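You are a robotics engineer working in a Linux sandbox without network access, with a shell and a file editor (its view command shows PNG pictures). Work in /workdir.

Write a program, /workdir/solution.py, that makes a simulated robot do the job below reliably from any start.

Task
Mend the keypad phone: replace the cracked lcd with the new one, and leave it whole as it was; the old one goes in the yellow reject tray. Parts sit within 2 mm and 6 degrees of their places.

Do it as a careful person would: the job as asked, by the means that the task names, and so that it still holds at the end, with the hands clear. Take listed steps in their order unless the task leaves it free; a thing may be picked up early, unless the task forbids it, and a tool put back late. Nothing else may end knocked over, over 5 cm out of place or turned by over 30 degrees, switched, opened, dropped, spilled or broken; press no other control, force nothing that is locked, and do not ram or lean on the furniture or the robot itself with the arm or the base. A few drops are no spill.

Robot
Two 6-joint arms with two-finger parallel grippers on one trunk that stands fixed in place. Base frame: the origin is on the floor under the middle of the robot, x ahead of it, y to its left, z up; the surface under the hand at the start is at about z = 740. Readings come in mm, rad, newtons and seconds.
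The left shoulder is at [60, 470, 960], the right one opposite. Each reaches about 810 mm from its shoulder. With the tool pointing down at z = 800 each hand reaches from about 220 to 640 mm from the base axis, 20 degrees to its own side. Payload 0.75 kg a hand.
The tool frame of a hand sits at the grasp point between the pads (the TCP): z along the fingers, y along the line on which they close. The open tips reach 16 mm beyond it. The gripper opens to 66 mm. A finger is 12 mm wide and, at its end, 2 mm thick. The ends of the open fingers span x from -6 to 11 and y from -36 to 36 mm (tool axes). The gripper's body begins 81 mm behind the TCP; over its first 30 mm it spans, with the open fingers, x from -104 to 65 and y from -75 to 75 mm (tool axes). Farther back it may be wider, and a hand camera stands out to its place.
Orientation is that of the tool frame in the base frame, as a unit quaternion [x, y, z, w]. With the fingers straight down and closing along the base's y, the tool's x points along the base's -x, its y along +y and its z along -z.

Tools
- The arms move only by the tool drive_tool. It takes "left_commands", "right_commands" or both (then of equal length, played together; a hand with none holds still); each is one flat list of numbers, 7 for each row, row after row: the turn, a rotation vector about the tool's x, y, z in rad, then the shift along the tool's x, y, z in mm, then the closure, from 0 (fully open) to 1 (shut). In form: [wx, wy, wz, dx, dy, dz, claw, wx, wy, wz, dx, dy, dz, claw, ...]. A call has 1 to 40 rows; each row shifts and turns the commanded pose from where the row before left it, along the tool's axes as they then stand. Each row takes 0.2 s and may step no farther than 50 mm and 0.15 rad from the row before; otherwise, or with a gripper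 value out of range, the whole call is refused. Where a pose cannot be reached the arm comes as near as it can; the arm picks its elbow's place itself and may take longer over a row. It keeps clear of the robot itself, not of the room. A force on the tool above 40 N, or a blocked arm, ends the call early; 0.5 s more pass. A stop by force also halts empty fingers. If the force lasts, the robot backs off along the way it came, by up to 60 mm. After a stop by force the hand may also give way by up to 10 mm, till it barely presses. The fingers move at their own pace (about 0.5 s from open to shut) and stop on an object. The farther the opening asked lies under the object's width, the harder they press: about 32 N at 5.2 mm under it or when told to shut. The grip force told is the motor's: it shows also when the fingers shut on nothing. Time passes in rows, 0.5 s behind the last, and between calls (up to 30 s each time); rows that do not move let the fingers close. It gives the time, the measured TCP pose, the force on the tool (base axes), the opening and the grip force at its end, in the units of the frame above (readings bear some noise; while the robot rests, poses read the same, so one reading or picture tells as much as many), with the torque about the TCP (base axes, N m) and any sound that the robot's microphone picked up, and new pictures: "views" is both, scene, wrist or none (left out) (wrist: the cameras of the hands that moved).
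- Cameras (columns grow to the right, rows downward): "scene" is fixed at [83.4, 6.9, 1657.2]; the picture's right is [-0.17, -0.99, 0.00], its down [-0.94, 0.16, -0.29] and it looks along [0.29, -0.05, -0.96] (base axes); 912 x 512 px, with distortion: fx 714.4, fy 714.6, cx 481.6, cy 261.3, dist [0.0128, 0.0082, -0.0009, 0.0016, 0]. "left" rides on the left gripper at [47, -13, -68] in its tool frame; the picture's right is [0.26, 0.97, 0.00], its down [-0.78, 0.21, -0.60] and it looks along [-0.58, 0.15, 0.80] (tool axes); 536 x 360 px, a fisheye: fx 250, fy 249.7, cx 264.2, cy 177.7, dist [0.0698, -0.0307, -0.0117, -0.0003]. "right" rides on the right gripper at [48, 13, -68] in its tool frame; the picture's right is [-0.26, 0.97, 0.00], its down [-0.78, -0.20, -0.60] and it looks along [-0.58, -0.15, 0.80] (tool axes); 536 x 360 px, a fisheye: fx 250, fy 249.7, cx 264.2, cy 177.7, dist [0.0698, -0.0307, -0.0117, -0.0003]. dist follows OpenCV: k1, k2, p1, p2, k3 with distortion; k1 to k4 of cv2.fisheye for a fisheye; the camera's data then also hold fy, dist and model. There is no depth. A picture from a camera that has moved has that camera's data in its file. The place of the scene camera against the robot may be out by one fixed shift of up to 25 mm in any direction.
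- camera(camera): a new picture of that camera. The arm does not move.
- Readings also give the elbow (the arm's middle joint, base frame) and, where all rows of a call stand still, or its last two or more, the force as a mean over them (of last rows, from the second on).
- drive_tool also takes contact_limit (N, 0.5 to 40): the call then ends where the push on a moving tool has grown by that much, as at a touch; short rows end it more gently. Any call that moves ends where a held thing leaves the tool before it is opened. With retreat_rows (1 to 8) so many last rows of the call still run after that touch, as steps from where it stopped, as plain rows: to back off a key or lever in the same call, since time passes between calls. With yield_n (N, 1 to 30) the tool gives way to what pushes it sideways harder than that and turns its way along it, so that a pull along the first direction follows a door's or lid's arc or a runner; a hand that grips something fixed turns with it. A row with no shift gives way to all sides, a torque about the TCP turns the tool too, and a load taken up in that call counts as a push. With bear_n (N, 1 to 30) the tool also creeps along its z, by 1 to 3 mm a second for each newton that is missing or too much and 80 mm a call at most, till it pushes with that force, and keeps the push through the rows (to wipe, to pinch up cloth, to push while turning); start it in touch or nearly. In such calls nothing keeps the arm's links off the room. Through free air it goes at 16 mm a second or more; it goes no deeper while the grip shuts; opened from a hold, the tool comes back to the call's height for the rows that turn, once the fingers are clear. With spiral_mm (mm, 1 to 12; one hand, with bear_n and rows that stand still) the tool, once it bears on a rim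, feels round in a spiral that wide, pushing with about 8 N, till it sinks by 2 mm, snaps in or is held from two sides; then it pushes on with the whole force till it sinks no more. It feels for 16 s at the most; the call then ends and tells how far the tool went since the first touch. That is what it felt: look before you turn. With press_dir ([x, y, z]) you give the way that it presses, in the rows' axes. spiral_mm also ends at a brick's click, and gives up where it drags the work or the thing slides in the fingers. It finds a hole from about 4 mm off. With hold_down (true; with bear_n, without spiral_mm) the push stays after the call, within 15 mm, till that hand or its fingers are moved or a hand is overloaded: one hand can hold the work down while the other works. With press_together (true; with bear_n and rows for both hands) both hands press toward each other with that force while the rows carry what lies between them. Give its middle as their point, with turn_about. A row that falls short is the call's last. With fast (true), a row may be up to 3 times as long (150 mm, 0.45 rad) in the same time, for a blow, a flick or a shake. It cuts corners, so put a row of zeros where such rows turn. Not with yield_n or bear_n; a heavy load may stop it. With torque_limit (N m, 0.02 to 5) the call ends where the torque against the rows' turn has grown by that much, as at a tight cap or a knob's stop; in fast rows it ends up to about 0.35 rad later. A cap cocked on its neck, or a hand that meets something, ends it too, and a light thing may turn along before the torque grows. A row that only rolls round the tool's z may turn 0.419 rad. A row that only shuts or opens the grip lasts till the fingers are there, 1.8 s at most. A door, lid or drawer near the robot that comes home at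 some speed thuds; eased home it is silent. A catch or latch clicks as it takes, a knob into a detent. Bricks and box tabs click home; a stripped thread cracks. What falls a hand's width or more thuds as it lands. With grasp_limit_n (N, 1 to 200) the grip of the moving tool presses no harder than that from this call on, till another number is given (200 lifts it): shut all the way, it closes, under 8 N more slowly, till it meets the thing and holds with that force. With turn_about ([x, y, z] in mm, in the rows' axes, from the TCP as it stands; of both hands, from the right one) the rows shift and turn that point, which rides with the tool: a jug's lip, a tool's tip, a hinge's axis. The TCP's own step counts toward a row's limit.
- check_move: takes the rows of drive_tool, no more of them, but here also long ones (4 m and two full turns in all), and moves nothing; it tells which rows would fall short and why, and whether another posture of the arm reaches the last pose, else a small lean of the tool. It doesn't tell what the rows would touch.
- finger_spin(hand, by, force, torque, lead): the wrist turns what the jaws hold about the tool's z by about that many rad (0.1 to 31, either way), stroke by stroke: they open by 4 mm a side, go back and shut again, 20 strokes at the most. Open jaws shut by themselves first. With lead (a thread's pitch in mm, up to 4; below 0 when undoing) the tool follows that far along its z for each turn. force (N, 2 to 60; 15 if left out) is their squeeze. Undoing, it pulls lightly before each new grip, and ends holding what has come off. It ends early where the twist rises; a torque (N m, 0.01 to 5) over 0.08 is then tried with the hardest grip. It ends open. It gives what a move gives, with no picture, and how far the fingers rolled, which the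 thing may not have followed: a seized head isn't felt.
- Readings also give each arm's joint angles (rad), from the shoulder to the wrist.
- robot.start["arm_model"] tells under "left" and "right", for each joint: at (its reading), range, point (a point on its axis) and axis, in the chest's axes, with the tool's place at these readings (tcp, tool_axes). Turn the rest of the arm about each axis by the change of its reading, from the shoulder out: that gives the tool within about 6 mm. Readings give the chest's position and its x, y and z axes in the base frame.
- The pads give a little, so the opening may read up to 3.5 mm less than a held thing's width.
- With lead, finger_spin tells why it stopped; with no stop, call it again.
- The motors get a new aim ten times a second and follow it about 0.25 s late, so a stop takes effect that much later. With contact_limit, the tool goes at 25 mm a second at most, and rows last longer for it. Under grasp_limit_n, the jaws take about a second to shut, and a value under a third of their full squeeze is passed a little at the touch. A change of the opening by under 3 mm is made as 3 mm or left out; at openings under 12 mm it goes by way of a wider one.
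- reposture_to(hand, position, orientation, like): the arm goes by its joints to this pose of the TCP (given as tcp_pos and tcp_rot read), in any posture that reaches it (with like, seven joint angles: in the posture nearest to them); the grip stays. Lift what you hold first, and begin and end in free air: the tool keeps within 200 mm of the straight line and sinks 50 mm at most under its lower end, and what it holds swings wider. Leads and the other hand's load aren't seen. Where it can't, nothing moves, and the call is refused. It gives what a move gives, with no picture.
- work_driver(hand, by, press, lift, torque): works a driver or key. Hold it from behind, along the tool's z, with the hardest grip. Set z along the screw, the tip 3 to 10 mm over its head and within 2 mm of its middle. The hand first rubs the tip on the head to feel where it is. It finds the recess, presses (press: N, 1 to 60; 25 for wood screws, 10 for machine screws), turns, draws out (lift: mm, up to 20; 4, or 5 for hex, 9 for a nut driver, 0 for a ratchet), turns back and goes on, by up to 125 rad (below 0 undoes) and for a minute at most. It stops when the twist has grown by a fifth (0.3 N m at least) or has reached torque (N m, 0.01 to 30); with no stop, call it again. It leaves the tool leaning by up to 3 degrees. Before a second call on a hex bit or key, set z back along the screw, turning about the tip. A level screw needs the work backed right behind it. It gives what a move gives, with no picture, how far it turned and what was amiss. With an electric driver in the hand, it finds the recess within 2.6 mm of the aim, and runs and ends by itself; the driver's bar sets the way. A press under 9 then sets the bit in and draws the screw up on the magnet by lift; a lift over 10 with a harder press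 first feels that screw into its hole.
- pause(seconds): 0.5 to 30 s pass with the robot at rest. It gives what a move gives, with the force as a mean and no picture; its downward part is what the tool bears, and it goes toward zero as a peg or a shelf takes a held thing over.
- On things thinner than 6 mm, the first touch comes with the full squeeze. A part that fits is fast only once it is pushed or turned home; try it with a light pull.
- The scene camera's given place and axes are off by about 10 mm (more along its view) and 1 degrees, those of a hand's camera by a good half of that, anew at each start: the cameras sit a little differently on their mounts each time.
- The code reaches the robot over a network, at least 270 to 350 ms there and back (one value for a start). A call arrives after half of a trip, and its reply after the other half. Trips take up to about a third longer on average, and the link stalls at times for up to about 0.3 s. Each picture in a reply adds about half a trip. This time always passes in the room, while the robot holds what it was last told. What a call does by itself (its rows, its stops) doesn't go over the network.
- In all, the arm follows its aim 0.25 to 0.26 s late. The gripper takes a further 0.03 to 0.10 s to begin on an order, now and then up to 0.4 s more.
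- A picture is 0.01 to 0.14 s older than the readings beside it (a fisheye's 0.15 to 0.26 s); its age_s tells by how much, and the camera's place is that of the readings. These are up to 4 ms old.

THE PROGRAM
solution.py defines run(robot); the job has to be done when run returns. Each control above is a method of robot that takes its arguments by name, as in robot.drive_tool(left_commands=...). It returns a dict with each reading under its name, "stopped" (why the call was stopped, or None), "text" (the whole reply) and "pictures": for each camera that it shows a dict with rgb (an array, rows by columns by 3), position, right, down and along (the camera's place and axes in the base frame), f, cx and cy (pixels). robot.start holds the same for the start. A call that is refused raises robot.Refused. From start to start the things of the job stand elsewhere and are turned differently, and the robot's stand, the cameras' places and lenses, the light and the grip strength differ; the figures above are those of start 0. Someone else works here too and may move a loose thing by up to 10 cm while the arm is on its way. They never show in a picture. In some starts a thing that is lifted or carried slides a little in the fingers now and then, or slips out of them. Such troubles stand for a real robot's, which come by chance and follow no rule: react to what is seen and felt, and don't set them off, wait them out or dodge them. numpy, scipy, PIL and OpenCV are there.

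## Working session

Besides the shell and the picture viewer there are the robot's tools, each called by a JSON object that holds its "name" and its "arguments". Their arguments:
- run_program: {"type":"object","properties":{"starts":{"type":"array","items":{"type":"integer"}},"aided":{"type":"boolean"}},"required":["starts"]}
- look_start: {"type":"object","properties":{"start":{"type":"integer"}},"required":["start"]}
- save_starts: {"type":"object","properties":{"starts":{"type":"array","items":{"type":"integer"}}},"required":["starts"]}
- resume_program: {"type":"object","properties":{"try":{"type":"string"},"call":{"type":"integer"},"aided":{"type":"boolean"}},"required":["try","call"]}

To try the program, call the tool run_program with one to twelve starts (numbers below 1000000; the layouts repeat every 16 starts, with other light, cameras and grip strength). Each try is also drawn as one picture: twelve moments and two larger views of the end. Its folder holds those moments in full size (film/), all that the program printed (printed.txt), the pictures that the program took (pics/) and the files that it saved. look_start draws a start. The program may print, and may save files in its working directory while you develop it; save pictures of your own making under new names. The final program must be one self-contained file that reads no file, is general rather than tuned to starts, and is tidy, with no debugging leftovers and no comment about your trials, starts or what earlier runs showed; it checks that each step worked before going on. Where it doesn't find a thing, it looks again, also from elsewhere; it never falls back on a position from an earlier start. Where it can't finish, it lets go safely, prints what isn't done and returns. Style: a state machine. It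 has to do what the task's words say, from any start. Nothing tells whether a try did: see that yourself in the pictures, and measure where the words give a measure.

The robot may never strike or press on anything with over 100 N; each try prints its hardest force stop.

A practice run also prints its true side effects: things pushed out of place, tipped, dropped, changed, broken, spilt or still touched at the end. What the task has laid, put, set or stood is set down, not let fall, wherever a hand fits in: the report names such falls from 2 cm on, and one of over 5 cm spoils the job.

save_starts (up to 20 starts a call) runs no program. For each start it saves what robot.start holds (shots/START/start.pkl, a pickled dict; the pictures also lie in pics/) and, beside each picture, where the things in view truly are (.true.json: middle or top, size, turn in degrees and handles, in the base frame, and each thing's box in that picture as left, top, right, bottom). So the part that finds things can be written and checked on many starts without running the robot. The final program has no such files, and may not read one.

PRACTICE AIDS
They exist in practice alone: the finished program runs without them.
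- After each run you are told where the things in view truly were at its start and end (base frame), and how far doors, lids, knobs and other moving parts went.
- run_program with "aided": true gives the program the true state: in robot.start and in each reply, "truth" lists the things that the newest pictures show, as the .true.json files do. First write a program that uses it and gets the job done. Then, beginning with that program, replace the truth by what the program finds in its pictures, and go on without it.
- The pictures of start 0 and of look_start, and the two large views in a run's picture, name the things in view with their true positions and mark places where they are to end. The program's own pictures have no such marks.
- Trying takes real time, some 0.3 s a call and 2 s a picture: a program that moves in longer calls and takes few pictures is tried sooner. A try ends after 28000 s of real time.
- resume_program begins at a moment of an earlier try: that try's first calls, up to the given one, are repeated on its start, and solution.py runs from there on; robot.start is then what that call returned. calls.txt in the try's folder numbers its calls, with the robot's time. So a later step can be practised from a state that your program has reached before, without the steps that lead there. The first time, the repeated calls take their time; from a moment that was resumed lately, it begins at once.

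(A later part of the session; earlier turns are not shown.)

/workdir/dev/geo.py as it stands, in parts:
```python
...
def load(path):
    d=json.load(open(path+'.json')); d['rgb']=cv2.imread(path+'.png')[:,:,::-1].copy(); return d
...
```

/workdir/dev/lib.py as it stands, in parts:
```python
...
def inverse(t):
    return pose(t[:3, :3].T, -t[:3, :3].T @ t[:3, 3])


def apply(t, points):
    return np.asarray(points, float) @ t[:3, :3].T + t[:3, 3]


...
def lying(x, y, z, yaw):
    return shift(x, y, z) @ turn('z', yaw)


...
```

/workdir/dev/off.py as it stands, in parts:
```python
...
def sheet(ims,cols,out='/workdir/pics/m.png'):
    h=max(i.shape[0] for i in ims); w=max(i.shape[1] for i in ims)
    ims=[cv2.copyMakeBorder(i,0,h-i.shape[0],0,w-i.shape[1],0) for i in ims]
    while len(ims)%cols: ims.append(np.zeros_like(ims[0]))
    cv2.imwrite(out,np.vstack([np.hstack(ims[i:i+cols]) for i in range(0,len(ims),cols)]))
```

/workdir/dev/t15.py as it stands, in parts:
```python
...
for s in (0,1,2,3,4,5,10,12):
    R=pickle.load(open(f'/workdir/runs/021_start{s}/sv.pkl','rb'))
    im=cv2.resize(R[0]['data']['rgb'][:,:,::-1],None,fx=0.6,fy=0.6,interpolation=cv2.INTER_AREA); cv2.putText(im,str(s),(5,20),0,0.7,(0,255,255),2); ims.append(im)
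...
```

```bash
cd /workdir; cat dev/e14b.py; echo ------; cat dev/e13b.py; echo -----; cat dev/e12b.py; echo ----; cat dev/e11b.py; echo ----; cat dev/e15b.py; echo; cat dev/off.py; cat dev/vw.py; cat dev/plot.py
```

```text
def slide(L,T,C,H,f0,n=22):
    for i in range(n):
        miss=gap(T,L.pose); fz=L.wrench[5]-f0
        log('    ',pp(inverse(C)@L.pose@H),'lead',gg(L.command,L.pose),'F',f1(L.wrench[3:]),extra(L.reply) or '')
        if miss[5]>-0.8: return i
        step=np.zeros(6); lat=np.hypot(*miss[3:5])
        step[3:5]=miss[3:5]*min(1.2,1.2/lat); step[2]=0.7*miss[2]; step[:2]=0.3*miss[:2]
        step[5]=np.clip((fz-4.0)*0.25,-0.8,0.6)
        L.drive([moved(L.command,step)],still=1)
    return None
def run(robot):
    L,S=restore(robot,'left','/workdir/runs/017_start9/state.pkl'); W,H,G=S['W'],S['H'],S['G']; C=G@H
    for k,(dx,dy) in enumerate([(0,1.2),(1.5,0),(0,-1.5),(-1.2,-1.2),(1.2,1.2),(-1.2,1.2)]):
        T=C@inverse(H); A=C@shift(dx,dy,0)@inverse(H)
        L.travel(raised(A,25),raised(A,8)); L.settle(raised(A,5),1.0,1.0,tries=5); L.plumb(-1.5); f0=L.wrench[5]
        log('== try',dx,dy,f0)
        n=slide(L,T,C,H,2.5); log('  steps',n)
        X=see(L,'pressed',LCD_EDGES,L.pose@H); log('  seen in seat',pp(inverse(C)@X),tt(L.reply,'cracked lcd'),f1(L.wrench[3:]))
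        L.relax(); L.plumb(10); st(L,'  up')
        if L.opening<30: return
        H=inverse(L.pose)@see(L,'up',LCD_EDGES,L.pose@H)
------
def run(robot):
    L,S=restore(robot,'left','/workdir/runs/017_start9/state.pkl'); W,H,G=S['W'],S['H'],S['G']; C=G@H
    for k,(dx,dy,yaw,sp) in enumerate([(0,1.2,0,3),(1.5,0,0,3),(0,-1.8,0,3),(-1.5,-1.5,0,3),(1.5,1.5,0,5),(-1.5,1.5,1,5),(1,-1,0,5)]):
        T=C@shift(dx,dy,0)@turn('z',yaw)@inverse(H)
        L.travel(raised(T,25),raised(T,6)); L.anchor(); L.settle(raised(T,4),0.8,1.0,tries=8)
        log('== try',dx,dy,yaw,sp,'part in seat',pp(inverse(C)@L.pose@H)); t0=L.reply['time']
        L.drive([],still=3,bear_n=12.0,spiral_mm=float(sp))
        log('  part in seat',pp(inverse(C)@L.pose@H),'F',f1(L.wrench[3:]),L.reply['time']-t0,L.reply['stopped'],extra(L.reply) or '')
        X=see(L,'pressed',LCD_EDGES,L.pose@H); log('  seen in seat',pp(inverse(C)@X),tt(L.reply,'cracked lcd'),f1(L.wrench[3:]))
        L.command=L.pose.copy()
        L.drive([raised(L.command,10)],still=1,speed=5); st(L,'  up')
        L.drive([raised(L.command,20)],still=1,speed=5); st(L,'  up')
        if L.opening<30: return
        L.anchor()
        H=inverse(L.pose)@see(L,'up',LCD_EDGES,L.pose@H)
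-----
def run(robot):
    L,S=restore(robot,'left','/workdir/runs/017_start9/state.pkl'); W,H,G=S['W'],S['H'],S['G']; C=G@H
    for k,(dx,dy,yaw) in enumerate([(0,0,0),(0,1.0,0),(1.0,0,0),(0,-1.8,0),(-1.8,0,0),(0,0,3),(2.5,2.5,0)]):
        T=C@shift(dx,dy,0)@turn('z',yaw)@inverse(H)
        L.travel(raised(T,25),raised(T,6)); L.settle(raised(T,4),0.5,1.0,tries=10)
        log('== try',dx,dy,yaw)
        for i in range(8):
            if i==0: L.plumb(-1.5)
            else: L.drive([raised(L.command,-1.5)],still=1)
            log('  part in seat',pp(inverse(C)@L.pose@H),'F',f1(L.wrench[3:]),extra(L.reply) or '')
            if L.wrench[5]>13: break
        X=see(L,'pressed',LCD_EDGES,L.pose@H); log('  seen in seat',pp(inverse(C)@X),tt(L.reply,'cracked lcd'))
        L.plumb(8); log('  up',extra(L.reply),L.opening)
        H=inverse(L.pose)@see(L,'up',LCD_EDGES,L.pose@H)
    L.travel(raised(G,30),shift(-45,0,35)@G); snap(L,'empty1')
----
def rp(L,T):
    L.take(L.robot.reposture_to(hand=L.side,position=T[:3,3].tolist(),orientation=Rotation.from_matrix(T[:3,:3]).as_quat().tolist(),like=[float(v) for v in L.reply[L.side+'_joint angles']])); L.command=T.copy()
def run(robot):
    L,S=restore(robot,'left','/workdir/runs/011_start9/state.pkl'); W=S['W']; L.anchor()
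    C=W@grasp(0,60); out={}
    J=L.jacobian(); tan=unit(J[3:,0]); rad=np.array([-tan[1],tan[0],0])
    for name in('plain','roll','rp'):
        for dn,d in(('tan',tan),('rad',rad),('down',-UP)):
            L.drive([shift(*(-25*d))@C,C],still=2); rec=[]
            for i in range(20):
                T=shift(*(0.3*(i+1)*d))@C
                if name=='plain': L.drive([T],still=1)
                elif name=='roll': L.drive([T@turn('z',1.0),T],still=1)
                else: rp(L,T)
                g=gap(L.pose,C); rec.append([0.3*(i+1),g[3:]@tan,g[3:]@rad,-g[5],L.reply['time']])
            out[name,dn]=np.array(rec)
    _pk.dump(out,open('id.pkl','wb'))
----
def run(robot):
    L=Hand(robot,'left'); R=Hand(robot,'right'); out=[]
    def keep(tag,o,cam): out.append(dict(tag=tag,data=o['pictures'][cam],truth=o.get('truth'),pose=None if cam=='scene' else (L if cam=='left' else R).pose))
    for h,s in((L,1),(R,-1)):
        h.travel(shift(230,430*s,1030)@DOWN); st(h,'rest')
    keep('scene',robot.camera(camera='scene'),'scene')
    for h,s in((L,1),(R,-1)):
        for k,(x,y,z,t) in enumerate([(290,130,960,5),(330,130,960,-20)]):
            h.travel(shift(x,y*s,z)@DOWN@turn('y',t)); st(h,'view'); h.look(); keep(h.side+str(k),h.reply,h.side)
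        h.travel(shift(230,430*s,1030)@DOWN)
    _pk.dump(out,open('sv.pkl','wb'))

from lib import *
import pickle
np.set_printoptions(precision=2, suppress=True, linewidth=200)
def f1(v): return '['+' '.join(f'{a:.1f}' for a in v)+']'
def pp(t): return f1(t[:3,3])+f' yaw {yaw_of(t):.1f} rp '+f1(np.degrees([np.arcsin(t[2,1]),-np.arcsin(t[2,0])]))
def recs(run): return pickle.load(open(f'/workdir/runs/{run}/rec.pkl','rb'))
def pic(r):
    p=Picture(r['data'],r['pose']@r['mount'])
    for hull in finger_hulls(r['opening']): p.hide(apply(r['pose'],hull))
    return p
def rect(r,T,xr,yr,z=0,s=8,gamma=0.7):
    X,Y=np.meshgrid(np.arange(xr[0],xr[1],1/s),np.arange(yr[1],yr[0],-1/s))
    uv=pic(r).project(apply(T,np.stack([X,Y,X*0+z],-1))).astype(np.float32)
    im=cv2.remap(r['data']['rgb'],uv[...,0],uv[...,1],cv2.INTER_CUBIC)[:,:,::-1]
    im=np.ascontiguousarray((255*(im/255.)**gamma).astype(np.uint8))
    for x in range(int(np.ceil(xr[0]/5))*5,int(xr[1]),5):
        u=int(round((x-xr[0])*s))
        if x%10==0: cv2.putText(im,str(x),(u-8,12),0,0.4,(0,255,255))
        for y in range(int(np.ceil(yr[0]/5))*5,int(yr[1]),5):
            v=int(round((yr[1]-y)*s)); cv2.circle(im,(u,v),1,(255,0,255),-1)
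            if y%10==0: cv2.putText(im,str(y),(2,v+4),0,0.4,(0,255,255))
    return im
def overlay(p,items,sc=2,crop=(100,0,440,340),mask=True):
    im=p.rgb[:,:,::-1].clip(0,255).astype(np.uint8).copy()
    if mask: im[p.clear==0]=im[p.clear==0]//2+np.uint8([60,0,0])
    im=cv2.resize(im[crop[1]:crop[3],crop[0]:crop[2]],None,fx=sc,fy=sc,interpolation=cv2.INTER_CUBIC)
    for (e,T),c in zip(items,[(0,255,255),(255,0,255),(0,255,0),(255,255,0)]*3):
        _,uv,_=e.seen(p,inverse(p.camera)@T)
        for a in uv[p.is_clear(uv)]: cv2.circle(im,(int(round((a[0]-crop[0]+.5)*sc-.5)),int(round((a[1]-crop[1]+.5)*sc-.5))),1,c,-1)
    return im
def sheet(ims,cols,out='/workdir/pics/m.png'):
    h=max(i.shape[0] for i in ims); w=max(i.shape[1] for i in ims)
    ims=[cv2.copyMakeBorder(i,0,h-i.shape[0],0,w-i.shape[1],0) for i in ims]
    while len(ims)%cols: ims.append(np.zeros_like(ims[0]))
    cv2.imwrite(out,np.vstack([np.hstack(ims[i:i+cols]) for i in range(0,len(ims),cols)]))
import sys,pickle,cv2,numpy as np
# vw.py run cols scale tag[@crop] ...
rec=pickle.load(open(f'/workdir/runs/{sys.argv[1]}/rec.pkl','rb')); cols=int(sys.argv[2]); sc=float(sys.argv[3]); ims=[]
for t in sys.argv[4:]:
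    crop=None
    if '@' in t: t,c=t.split('@'); crop=[int(x) for x in c.split(',')]
    r=rec[int(t)] if t.lstrip('-').isdigit() else [r for r in rec if r['tag']==t][-1]
    im=r['data']['rgb'][:,:,::-1]
    if crop: im=im[crop[1]:crop[3],crop[0]:crop[2]]
    im=cv2.resize(im,None,fx=sc,fy=sc,interpolation=cv2.INTER_CUBIC if sc>1 else cv2.INTER_AREA); cv2.putText(im,r['tag'],(4,14),0,0.5,(0,255,255),1); ims.append(im)
h=max(i.shape[0] for i in ims); w=max(i.shape[1] for i in ims)
ims=[cv2.copyMakeBorder(i,0,h-i.shape[0],0,w-i.shape[1],0) for i in ims]
while len(ims)%cols: ims.append(np.zeros_like(ims[0]))
cv2.imwrite('/workdir/pics/m.png',np.vstack([np.hstack(ims[i:i+cols]) for i in range(0,len(ims),cols)]))
import cv2,numpy as np
COL=[(200,0,0),(0,0,220),(0,150,0),(160,0,160),(0,140,200),(80,80,80)]
def plot(series,title='',w=520,h=340,dots=True):
    im=np.full((h,w,3),255,np.uint8); X=np.concatenate([s[0] for s in series]); Y=np.concatenate([s[1] for s in series])
    x0,x1,y0,y1=X.min(),X.max()+1e-9,Y.min(),Y.max()+1e-9
    f=lambda x,y:(int(40+(x-x0)/(x1-x0)*(w-50)),int(h-20-(y-y0)/(y1-y0)*(h-40)))
    def ticks(a,b):
        s=10**np.floor(np.log10((b-a)/4)); s*=[1,2,5,10][int(np.searchsorted([1.5,3,7],(b-a)/4/s*0.8))]; return np.arange(np.ceil(a/s)*s,b,s)
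    for t in ticks(x0,x1): cv2.line(im,f(t,y0),f(t,y1),(225,225,225)); cv2.putText(im,'%g'%round(t,3),(f(t,y0)[0]-8,h-5),0,0.35,0)
    for t in ticks(y0,y1): cv2.line(im,f(x0,t),f(x1,t),(225,225,225)); cv2.putText(im,'%g'%round(t,3),(2,f(x0,t)[1]+4),0,0.35,0)
    for (x,y),c in zip(series,COL*5):
        p=[f(a,b) for a,b in zip(x,y)]; cv2.polylines(im,[np.int32(p)],False,c,1,cv2.LINE_AA)
        if dots:
            for q in p: cv2.circle(im,q,2,c,-1)
    cv2.putText(im,title,(44,13),0,0.45,0); return im
```

```bash
cd /workdir; cat dev/e9b.py; echo ------; cat dev/e10b.py; echo; ls runs; cat shots/9/pics/*scene.true.json | head -150
```

```text
def run(robot):
    L,S=restore(robot,'left','/workdir/runs/011_start9/state.pkl'); W=S['W']; L.anchor()
    M=W@shift(27,0,1); C=W@shift(-27,0,-2)
    L.travel(M@grasp(0,35),M@grasp(0,18)); L.set_opening(48)
    M=see(L,'mat hover',MAT_EDGES,M); G=M@grasp(0,-3.0)
    glide(L,G); st(L,'at mat'); log(gg(G,L.pose))
    L.set_opening(0); st(L,'shut'); log(tt(L.reply,'key mat')); G=L.pose.copy(); M1=see(L,'mat held',MAT_EDGES,M)
    if not 32<L.opening<35: return
    H=inverse(L.pose)@M1
    for d in(2,3,8):
        L.plumb(d); st(L,'pull'); log(gg(G,L.pose),tt(L.reply,'key mat'))
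    see(L,'mat up',MAT_EDGES,L.pose@H)
    P=shift(85,0,-28)@G
    L.travel(raised(G,30),raised(P,50),raised(P,15)); glide(L,raised(P,3),1.5,1.0)
    log(L.touch_down(P[2,3])); st(L,'down'); log(gg(P,L.pose),tt(L.reply,'key mat'))
    L.relax(); MP=see(L,'mat parked',MAT_EDGES,L.pose@H); L.set_opening(46); L.plumb(20); MP=see(L,'mat parked2',MAT_EDGES,MP); log(tt(L.reply,'key mat'))
    L.travel(raised(P,60),C@grasp(0,35),C@grasp(0,18)); L.set_opening(48)
    C=see(L,'lcd hover',LCD_EDGES,C); G=C@grasp(0,-2.4)
    glide(L,G); st(L,'down'); log(gg(G,L.pose),tt(L.reply,'cracked lcd')); C=see(L,'lcd hover2',LCD_EDGES,C)
    L.set_opening(0); st(L,'shut'); log(tt(L.reply,'cracked lcd')); G=L.pose.copy(); C1=see(L,'lcd held',LCD_EDGES,C)
    if not 33<L.opening<36.5: return
    H=inverse(L.pose)@C1
    for d in(2,3,8):
        L.plumb(d); st(L,'pull'); log(gg(G,L.pose),tt(L.reply,'cracked lcd'))
    see(L,'lcd up',LCD_EDGES,L.pose@H)
    dump(L,W=W,M=M,MP=MP,C=C,H=H,G=G)
------
def resync(L,T=None):
    T=L.pose if T is None else T
    L.take(L.robot.reposture_to(hand=L.side,position=[float(v) for v in T[:3,3]],orientation=[float(v) for v in Rotation.from_matrix(T[:3,:3]).as_quat()],like=[float(v) for v in L.reply[L.side+'_joint angles']]))
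    L.command=T.copy()
def run(robot):
    L,S=restore(robot,'left','/workdir/runs/011_start9/state.pkl'); W=S['W']
    st(L,'start'); resync(L); st(L,'resync'); log(L.reply['text']); log(sorted(L.reply))
    for d in (10,-10,10,-10): L.drive([raised(L.command,d)],still=2); st(L,'z%d'%d)
    L.travel(raised(W@grasp(0,0),60)); st(L,'a')
    L.travel(W@grasp(60,50,30)); st(L,'far'); log(L.reply['text']); log(sorted(L.reply))
    L.travel(raised(W@grasp(0,0),60)); st(L,'back')
    resync(L,raised(W@grasp(0,0),60)); st(L,'resync')
    for d in (10,-10,10,-10): L.drive([raised(L.command,d)],still=2); st(L,'z%d'%d)
    L.travel(W@grasp(0,6)); L.set_opening(20); st(L,'low')
    L.drive([raised(L.command,-30)],contact_limit=12.0); st(L,'touch'); log(L.reply['text'])
    L.drive([],still=2); st(L,'still')
    for d in (10,10,-10,10): L.drive([raised(L.command,d)],still=2); st(L,'z%d'%d)

002_start1
003_start1
004_start10
004_start15
004_start4
004_start5
004_start7
004_start9
005_start9
006_start9
007_start9
008_start9
009_start9
010_start9
011_start9
012_start9
013_start9
014_start9
015_start9
016_start9
017_start9
018_start9
019_start9
020_start9
021_start0
021_start1
021_start10
021_start12
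021_start2
021_start3
021_start4
021_start5
{"time_s": 0.0, "things": [{"name": "key mat", "centre": [376.0, 53.0, 772.0], "size": [48.0, 39.0, 7.0], "yaw": -90.0, "tilt": 0, "foot_top_z": [768.0, 775.0], "box": [449, 229, 481, 255]}, {"name": "keypad phone body", "centre": [376.0, 80.0, 764.0], "size": [112.0, 48.0, 11.0], "yaw": -90.0, "tilt": 0, "foot_top_z": [758.0, 769.0], "box": [412, 225, 482, 260]}, {"name": "new lcd", "centre": [323.0, 258.0, 754.0], "size": [58.0, 36.0, 5.0], "yaw": -74.0, "tilt": 0, "foot_top_z": [752.0, 757.0], "box": [313, 248, 352, 275]}, {"name": "fascia", "centre": [376.0, 80.0, 770.0], "size": [114.0, 50.0, 7.0], "yaw": -90.0, "tilt": 0, "foot_top_z": [767.0, 774.0], "box": [411, 221, 485, 260]}, {"name": "cracked lcd", "centre": [376.0, 100.0, 770.0], "size": [58.0, 36.0, 5.0], "yaw": -90.0, "tilt": 0, "foot_top_z": [767.0, 772.0], "box": [417, 226, 445, 250]}, {"name": "yellow reject tray", "top": [342.0, -118.0, 744.0], "size": [100.0, 80.0], "yaw": -74.0}, {"name": "reject tray", "centre": [342.0, -118.0, 751.0], "size": [110.0, 90.0, 22.0], "yaw": -74.0, "tilt": 0, "foot_top_z": [740.0, 762.0], "box": [531, 253, 610, 314]}, {"name": "spares board", "centre": [321.0, 265.0, 746.0], "size": [90.0, 75.0, 12.0], "yaw": -74.0, "tilt": 0, "foot_top_z": [740.0, 752.0], "box": [301, 237, 361, 289]}, {"name": "keypad leaflet", "centre": [676.0, -8.0, 873.0], "size": [420.0, 193.0, 265.0], "yaw": -96.0, "tilt": 0, "foot_top_z": [740.0, 1005.0], "box": [392, -12, 707, 161]}, {"name": "black test plug", "centre": [395.0, -420.0, 745.0], "size": [11.0, 11.0, 58.0], "yaw": -90.0, "tilt": 90, "foot_top_z": [740.0, 751.0], "box": [758, 255, 768, 291]}]}
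```

View /workdir/start0/pics/000_scene.png

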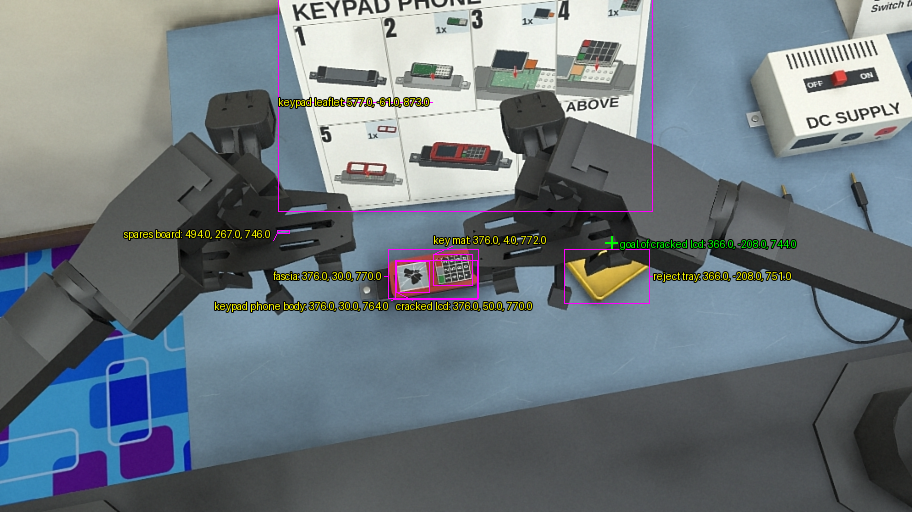

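```bash
cd /workdir/dev; cat > t16.py <<'E'
from off import *
import sys
ims=[]
for s in sys.argv[1:]:
    sv=pickle.load(open(f'/workdir/runs/021_start{s}/sv.pkl','rb'))
    for r in sv:
        im=r['data']['rgb'][:,:,::-1].copy()
        if r['tag']=='scene': im=cv2.resize(im,(641,360),interpolation=cv2.INTER_AREA)
        cv2.putText(im,s+r['tag'],(4,14),0,0.5,(0,255,255),1); ims.append(im)
    ims.append(np.zeros((10,10,3),np.uint8))
sheet(ims,3)
E
python3 t16.py 12 5
```

```text
(no output)
```

View /workdir/pics/m.png

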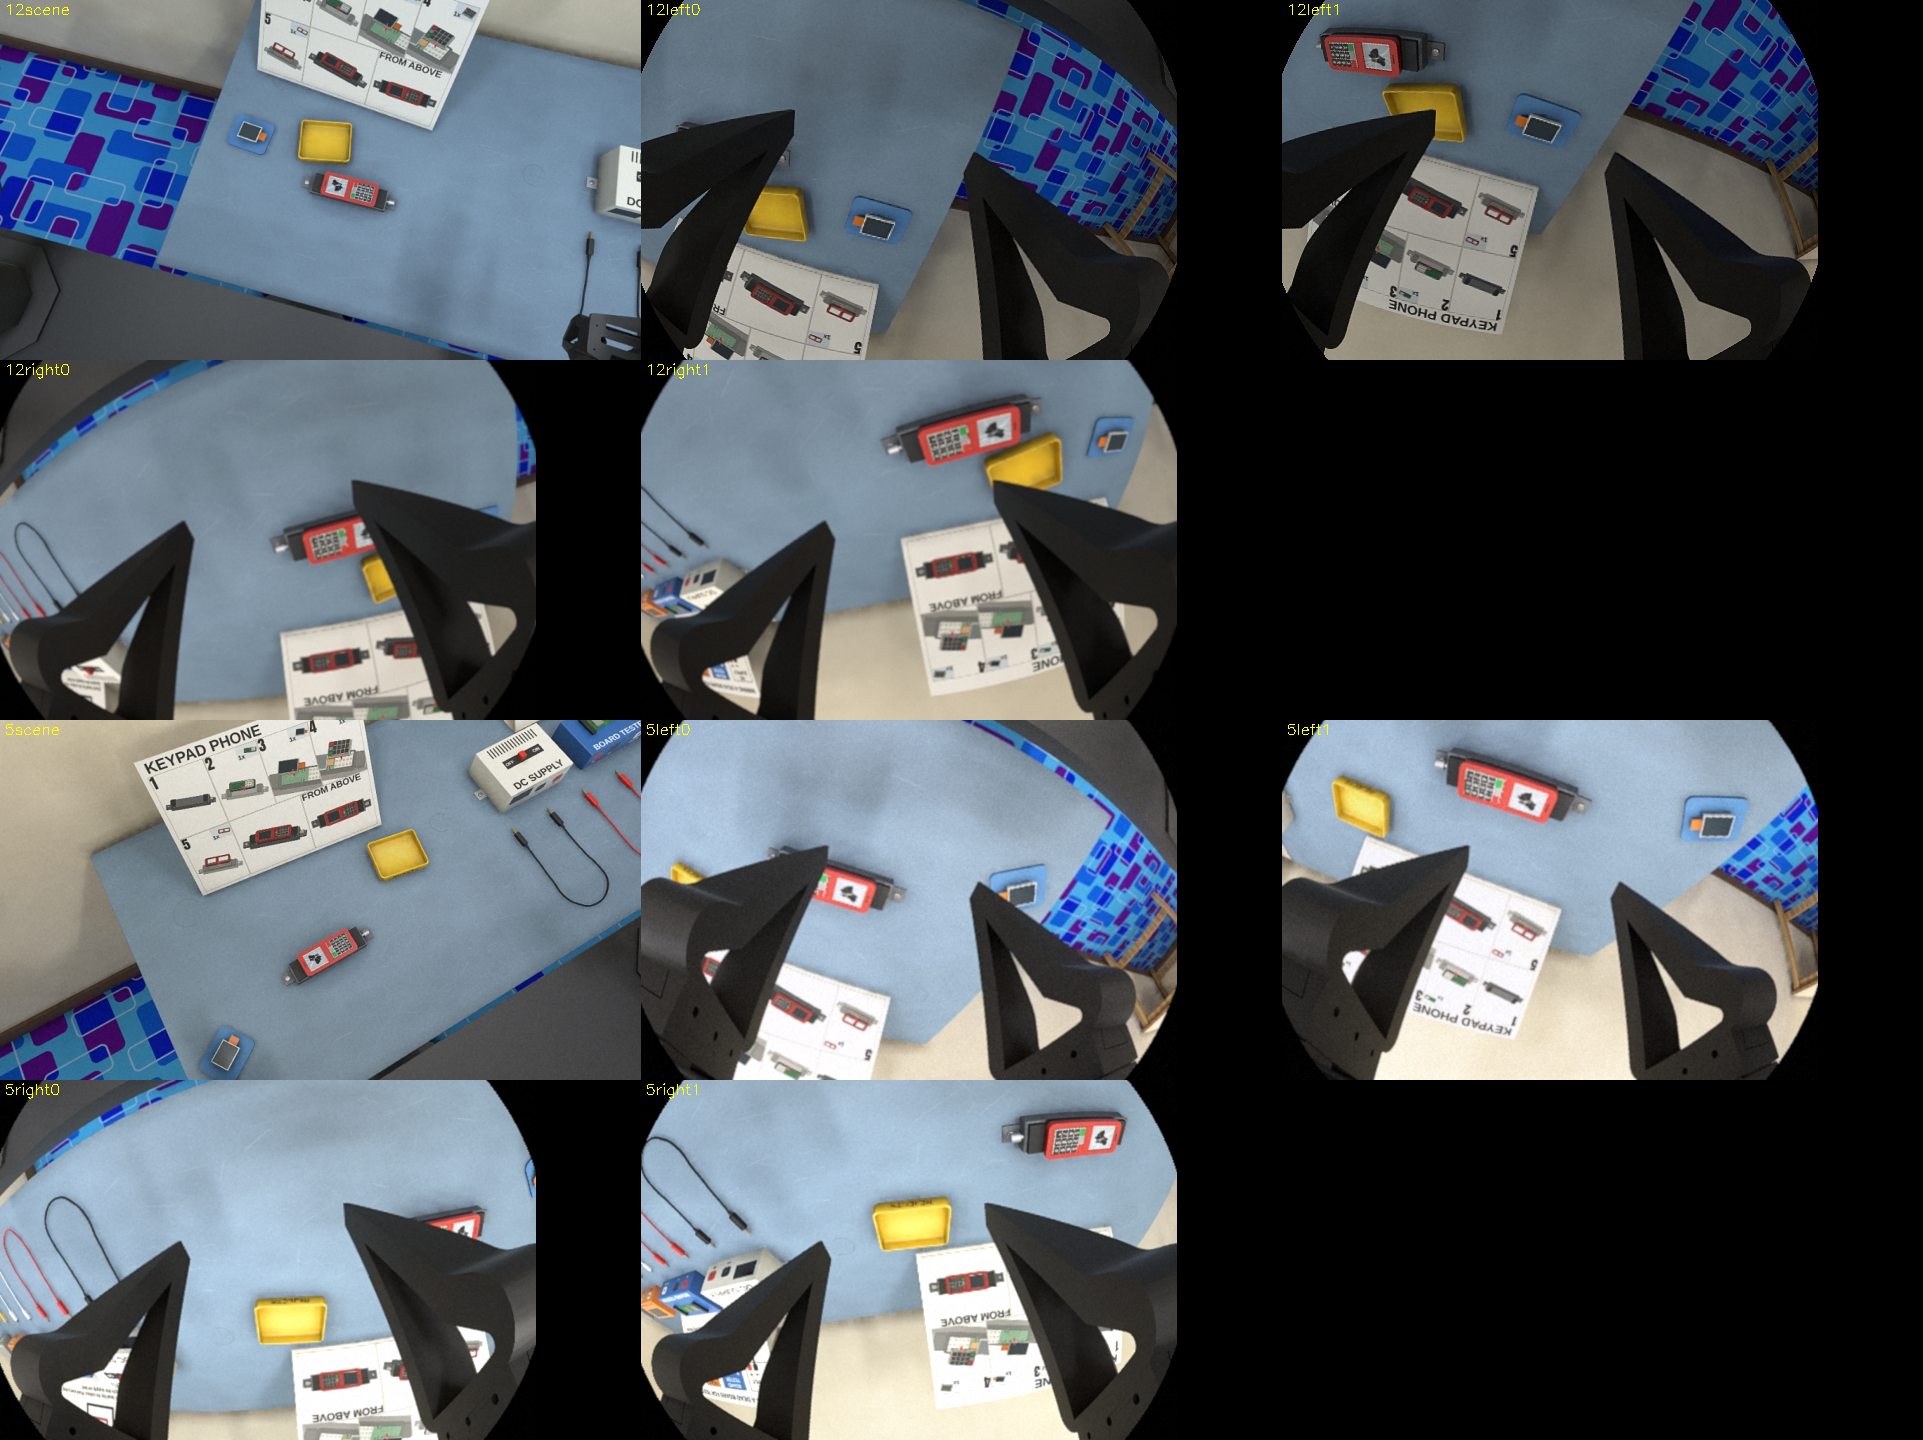

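```bash
cd /workdir; for s in 0 1 2 3 4 5 10 12; do echo == $s; cut -c1-130 runs/021_start$s/log.txt | sed -n '1p;3,6p'; done
cd dev; cat > t17.py <<'E'
from off import *
import json,glob
for s in range(16):
    T={}
    for f in glob.glob(f'/workdir/shots/{s}/pics/*.true.json'):
        for t in json.load(open(f))['things']: T[t['name']]=t
    l=T['keypad leaflet']; L=lying(*l['centre'],l['yaw'])
    out=[]
    for n in('fascia','new lcd','reject tray'):
        if n in T:
            p=apply(inverse(L),T[n]['centre']); out.append(f"{n} along {p[0]:.0f} front {-p[1]-l['size'][1]/2:.0f}")
    S=pickle.load(open(f'/workdir/shots/{s}/start.pkl','rb'))
    print(s,l['centre'],l['size'],l['yaw'],out,S['chest position'])
print(S['arm_model']['left'])
E
python3 t17.py
```

```text
== 0
rest t 3.2 pos [229.7 429.5 1033.0] cmd-rd [-0.8 1.2 -0.0][0.5 0.2 -0.2] F [2.9 -2.0 1.7] op 66.0 0.0  
view t 10.8 pos [288.4 132.1 961.0] cmd-rd [0.5 -2.4 -0.6][0.2 0.1 -0.0] F [-3.8 6.1 -1.3] op 66.0 0.0  
view t 14.1 pos [330.2 130.2 958.0] cmd-rd [-0.8 0.1 5.1][-0.5 -0.8 -0.2] F [4.2 -6.5 -0.5] op 66.0 0.1  
view t 22.3 pos [288.9 -132.0 963.0] cmd-rd [0.0 2.3 -2.6][-0.2 0.3 -0.1] F [-4.3 -6.4 -2.6] op 66.0 0.0  
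view t 25.6 pos [329.5 -128.5 958.4] cmd-rd [-0.2 -1.8 4.7][0.4 -0.9 -0.1] F [4.2 6.2 1.1] op 66.0 0.0  
== 1
rest t 3.0 pos [230.5 428.4 1034.1] cmd-rd [-1.5 1.9 -1.4][0.3 0.5 0.0] F [3.2 -1.1 1.9] op 66.0 0.0  
view t 10.5 pos [289.2 131.6 960.3] cmd-rd [-0.3 -1.9 0.1][-0.3 0.6 0.0] F [-4.6 5.5 -1.6] op 66.0 0.0  
view t 13.7 pos [331.0 129.6 956.7] cmd-rd [-1.6 0.7 6.4][-1.0 -0.6 -0.2] F [5.4 -8.1 0.1] op 66.0 0.0  
view t 21.7 pos [289.3 -129.6 959.7] cmd-rd [-0.4 -0.1 0.7][-0.2 0.2 -0.1] F [-4.1 -5.8 -1.8] op 66.0 0.1  
view t 25.0 pos [330.8 -129.0 958.9] cmd-rd [-1.4 -1.3 4.2][0.3 -0.8 0.1] F [5.4 6.5 -0.1] op 66.0 0.1  
== 2
rest t 3.6 pos [229.3 430.0 1032.5] cmd-rd [-0.2 0.5 0.9][0.7 0.2 -0.1] F [3.7 -1.1 2.4] op 66.1 0.1  
view t 11.1 pos [287.6 132.4 962.4] cmd-rd [1.3 -2.7 -2.0][0.1 0.5 0.2] F [-4.4 6.1 -1.7] op 66.1 0.1  
view t 14.4 pos [330.8 129.5 959.4] cmd-rd [-1.4 0.8 3.7][-0.3 -0.5 0.1] F [3.6 -6.8 1.4] op 66.1 0.0  
view t 22.7 pos [287.8 -131.2 960.8] cmd-rd [1.1 1.5 -0.4][-0.1 0.2 -0.2] F [-3.2 -5.4 -2.1] op 66.1 0.0  
view t 26.1 pos [329.6 -128.5 958.6] cmd-rd [-0.2 -1.8 4.5][0.3 -0.2 0.0] F [2.9 7.0 0.5] op 66.1 0.0  
== 3
rest t 2.6 pos [230.3 429.3 1031.7] cmd-rd [-1.7 0.9 0.6][0.3 0.4 -0.0] F [3.4 -1.2 2.2] op 65.9 0.1  
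view t 10.7 pos [290.6 131.3 960.0] cmd-rd [-1.7 -1.6 0.4][-0.4 0.6 0.1] F [-3.5 5.3 -1.5] op 65.9 0.0  
view t 14.1 pos [330.0 129.8 957.0] cmd-rd [-0.6 0.5 6.1][-1.1 -0.3 -0.3] F [2.5 -4.1 -1.5] op 65.9 0.0  
view t 22.3 pos [288.4 -131.6 963.6] cmd-rd [0.5 1.9 -3.2][-0.1 0.3 0.1] F [-4.0 -5.4 -2.4] op 65.9 0.0  
view t 25.7 pos [329.8 -129.4 960.3] cmd-rd [-0.5 -0.9 2.8][0.5 -0.6 0.4] F [4.2 5.5 0.1] op 65.9 0.1  
== 4
rest t 3.6 pos [228.1 429.4 1032.8] cmd-rd [1.0 1.1 0.6][0.7 0.2 -0.1] F [4.0 -1.5 1.6] op 65.9 0.1  
view t 11.3 pos [289.1 131.5 961.8] cmd-rd [-0.2 -1.8 -1.4][0.2 0.5 0.2] F [-3.6 5.1 -1.5] op 65.9 0.1  
view t 14.6 pos [329.8 128.5 959.4] cmd-rd [-0.4 1.8 3.7][-0.3 -0.4 -0.1] F [4.3 -6.7 -0.1] op 65.9 0.0  
view t 22.9 pos [290.2 -131.5 962.7] cmd-rd [-1.3 1.8 -2.3][-0.2 0.7 -0.1] F [-3.5 -5.1 -2.4] op 65.9 0.1  
view t 26.4 pos [331.4 -130.5 958.3] cmd-rd [-2.0 0.2 4.8][0.9 -0.2 0.2] F [3.2 6.6 0.0] op 65.9 0.0  
== 5
rest t 2.8 pos [230.6 429.3 1034.6] cmd-rd [-1.8 1.0 -2.0][0.0 0.4 -0.3] F [4.6 -1.4 2.7] op 66.0 0.0  
view t 10.8 pos [291.0 135.5 960.6] cmd-rd [-2.1 -5.8 -0.2][-0.4 0.6 0.0] F [-4.1 5.0 -1.3] op 66.0 0.1  
view t 14.0 pos [331.5 131.1 958.8] cmd-rd [-2.1 -0.8 4.3][-0.6 -0.3 -0.3] F [4.1 -6.7 -0.3] op 66.0 0.1  
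view t 22.2 pos [288.5 -131.9 961.6] cmd-rd [0.4 2.2 -1.2][-0.3 0.5 -0.3] F [-3.2 -5.2 -1.8] op 66.0 0.1  
view t 25.4 pos [329.5 -129.7 959.2] cmd-rd [-0.1 -0.6 3.9][0.1 -0.5 -0.1] F [2.9 6.0 0.6] op 66.0 0.0  
== 10
rest t 3.0 pos [230.4 429.9 1034.9] cmd-rd [-1.3 0.1 -1.7][0.2 0.7 0.4] F [3.8 -1.2 1.8] op 66.0 0.0  
view t 10.8 pos [288.5 132.7 959.9] cmd-rd [0.4 -3.0 0.5][-0.4 0.8 0.0] F [-4.9 6.0 -2.3] op 66.0 0.1  
view t 14.2 pos [329.4 129.5 959.0] cmd-rd [-0.0 0.8 4.1][-1.0 -0.3 -0.0] F [3.2 -7.1 -0.1] op 66.0 0.1  
view t 22.3 pos [289.1 -132.9 962.6] cmd-rd [-0.2 3.2 -2.2][-0.3 0.5 0.0] F [-3.3 -5.3 -2.2] op 66.0 0.1  
view t 25.6 pos [329.4 -130.4 960.0] cmd-rd [-0.0 0.1 3.1][0.3 -0.4 0.2] F [3.5 6.2 1.1] op 66.0 0.0  
== 12
rest t 3.6 pos [228.9 430.2 1033.8] cmd-rd [0.3 0.3 -0.1][0.7 0.3 -0.0] F [3.4 -1.0 2.4] op 65.9 0.1  
view t 11.1 pos [288.2 132.1 962.7] cmd-rd [0.7 -2.4 -2.3][0.1 0.2 -0.1] F [-3.5 5.8 -2.5] op 65.9 0.1  
view t 14.3 pos [330.1 128.8 958.4] cmd-rd [-0.7 1.5 4.7][-0.4 -0.8 0.1] F [4.7 -7.5 0.7] op 65.9 0.0  
view t 22.4 pos [289.0 -132.7 962.0] cmd-rd [-0.1 3.0 -1.6][-0.1 0.6 -0.1] F [-4.0 -6.2 -1.2] op 65.9 0.1  
view t 25.6 pos [330.3 -130.1 959.6] cmd-rd [-0.9 -0.2 3.5][0.7 -0.3 0.1] F [3.9 5.3 0.0] op 65.9 0.1  
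0 [577.0, -61.0, 873.0] [420.0, 193.0, 265.0] -94.0 ['fascia along -77 front 110', 'new lcd along -315 front 7', 'reject tray along 161 front 104'] [0.0, -0.1, 960.1]
1 [614.0, 11.0, 873.0] [420.0, 193.0, 265.0] -84.0 ['fascia along -93 front 133', 'new lcd along -191 front 221', 'reject tray along 68 front 175'] [0.0, -0.0, 959.9]
2 [594.0, -58.0, 873.0] [420.0, 193.0, 265.0] -94.0 ['fascia along -23 front 124', 'new lcd along -186 front 114', 'reject tray along 245 front 161'] [-0.2, 0.1, 960.0]
3 [638.0, 38.0, 873.0] [420.0, 193.0, 265.0] -106.0 ['fascia along -16 front 181', 'new lcd along -210 front 281', 'reject tray along 249 front 108'] [-0.2, -0.1, 960.1]
4 [707.0, -92.0, 873.0] [420.0, 193.0, 265.0] -75.0 ['fascia along -142 front 156', 'new lcd along -296 front 192', 'reject tray along 44 front 207'] [-0.3, -0.2, 960.0]
5 [746.0, 24.0, 873.0] [420.0, 193.0, 265.0] -96.0 ['fascia along -22 front 228', 'new lcd along -266 front 321', 'reject tray along 205 front 86'] [0.1, -0.0, 960.0]
6 [593.0, 45.0, 873.0] [420.0, 193.0, 265.0] -97.0 ['fascia along 41 front 117', 'new lcd along -184 front 188', 'reject tray along 212 front 126'] [0.1, 0.1, 960.1]
7 [657.0, 33.0, 873.0] [420.0, 193.0, 265.0] -78.0 ['fascia along -45 front 130', 'new lcd along -265 front 166', 'reject tray along 175 front 221'] [-0.2, -0.1, 960.1]
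8 [604.0, 71.0, 873.0] [420.0, 193.0, 265.0] -81.0 ['fascia along 5 front 135', 'new lcd along -127 front 171', 'reject tray along 183 front 195'] [0.1, -0.0, 960.1]
9 [676.0, -8.0, 873.0] [420.0, 193.0, 265.0] -96.0 ['fascia along -56 front 211', 'new lcd along -228 front 282', 'reject tray along 144 front 224'] [-0.2, -0.0, 960.1]
10 [769.0, 161.0, 873.0] [420.0, 193.0, 265.0] -78.0 ['fascia along 18 front 207', 'new lcd along -179 front 72', 'reject tray along 169 front 292'] [-0.1, -0.0, 960.1]
11 [645.0, 73.0, 873.0] [420.0, 193.0, 265.0] -82.0 ['fascia along 62 front 133', 'new lcd along -120 front 189', 'reject tray along 296 front 153'] [0.1, 0.0, 960.1]
12 [729.0, -13.0, 873.0] [420.0, 193.0, 265.0] -96.0 ['fascia along 88 front 199', 'new lcd along -152 front 150', 'reject tray along 2 front 112'] [0.0, -0.1, 960.0]
13 [669.0, -82.0, 873.0] [420.0, 193.0, 265.0] -105.0 ['fascia along 64 front 190', 'new lcd along -165 front 228', 'reject tray along 245 front 192'] [0.0, -0.1, 959.8]
14 [697.0, -75.0, 873.0] [420.0, 193.0, 265.0] -83.0 ['fascia along -94 front 215', 'new lcd along -329 front 189', 'reject tray along -44 front 104'] [-0.1, 0.2, 960.0]Traceback (most recent call last):
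  File "/workdir/dev/t17.py", line 7, in <module>
    l=T['keypad leaflet']; L=lying(*l['centre'],l['yaw'])
      ~^^^^^^^^^^^^^^^^^^
KeyError: 'keypad leaflet'
```

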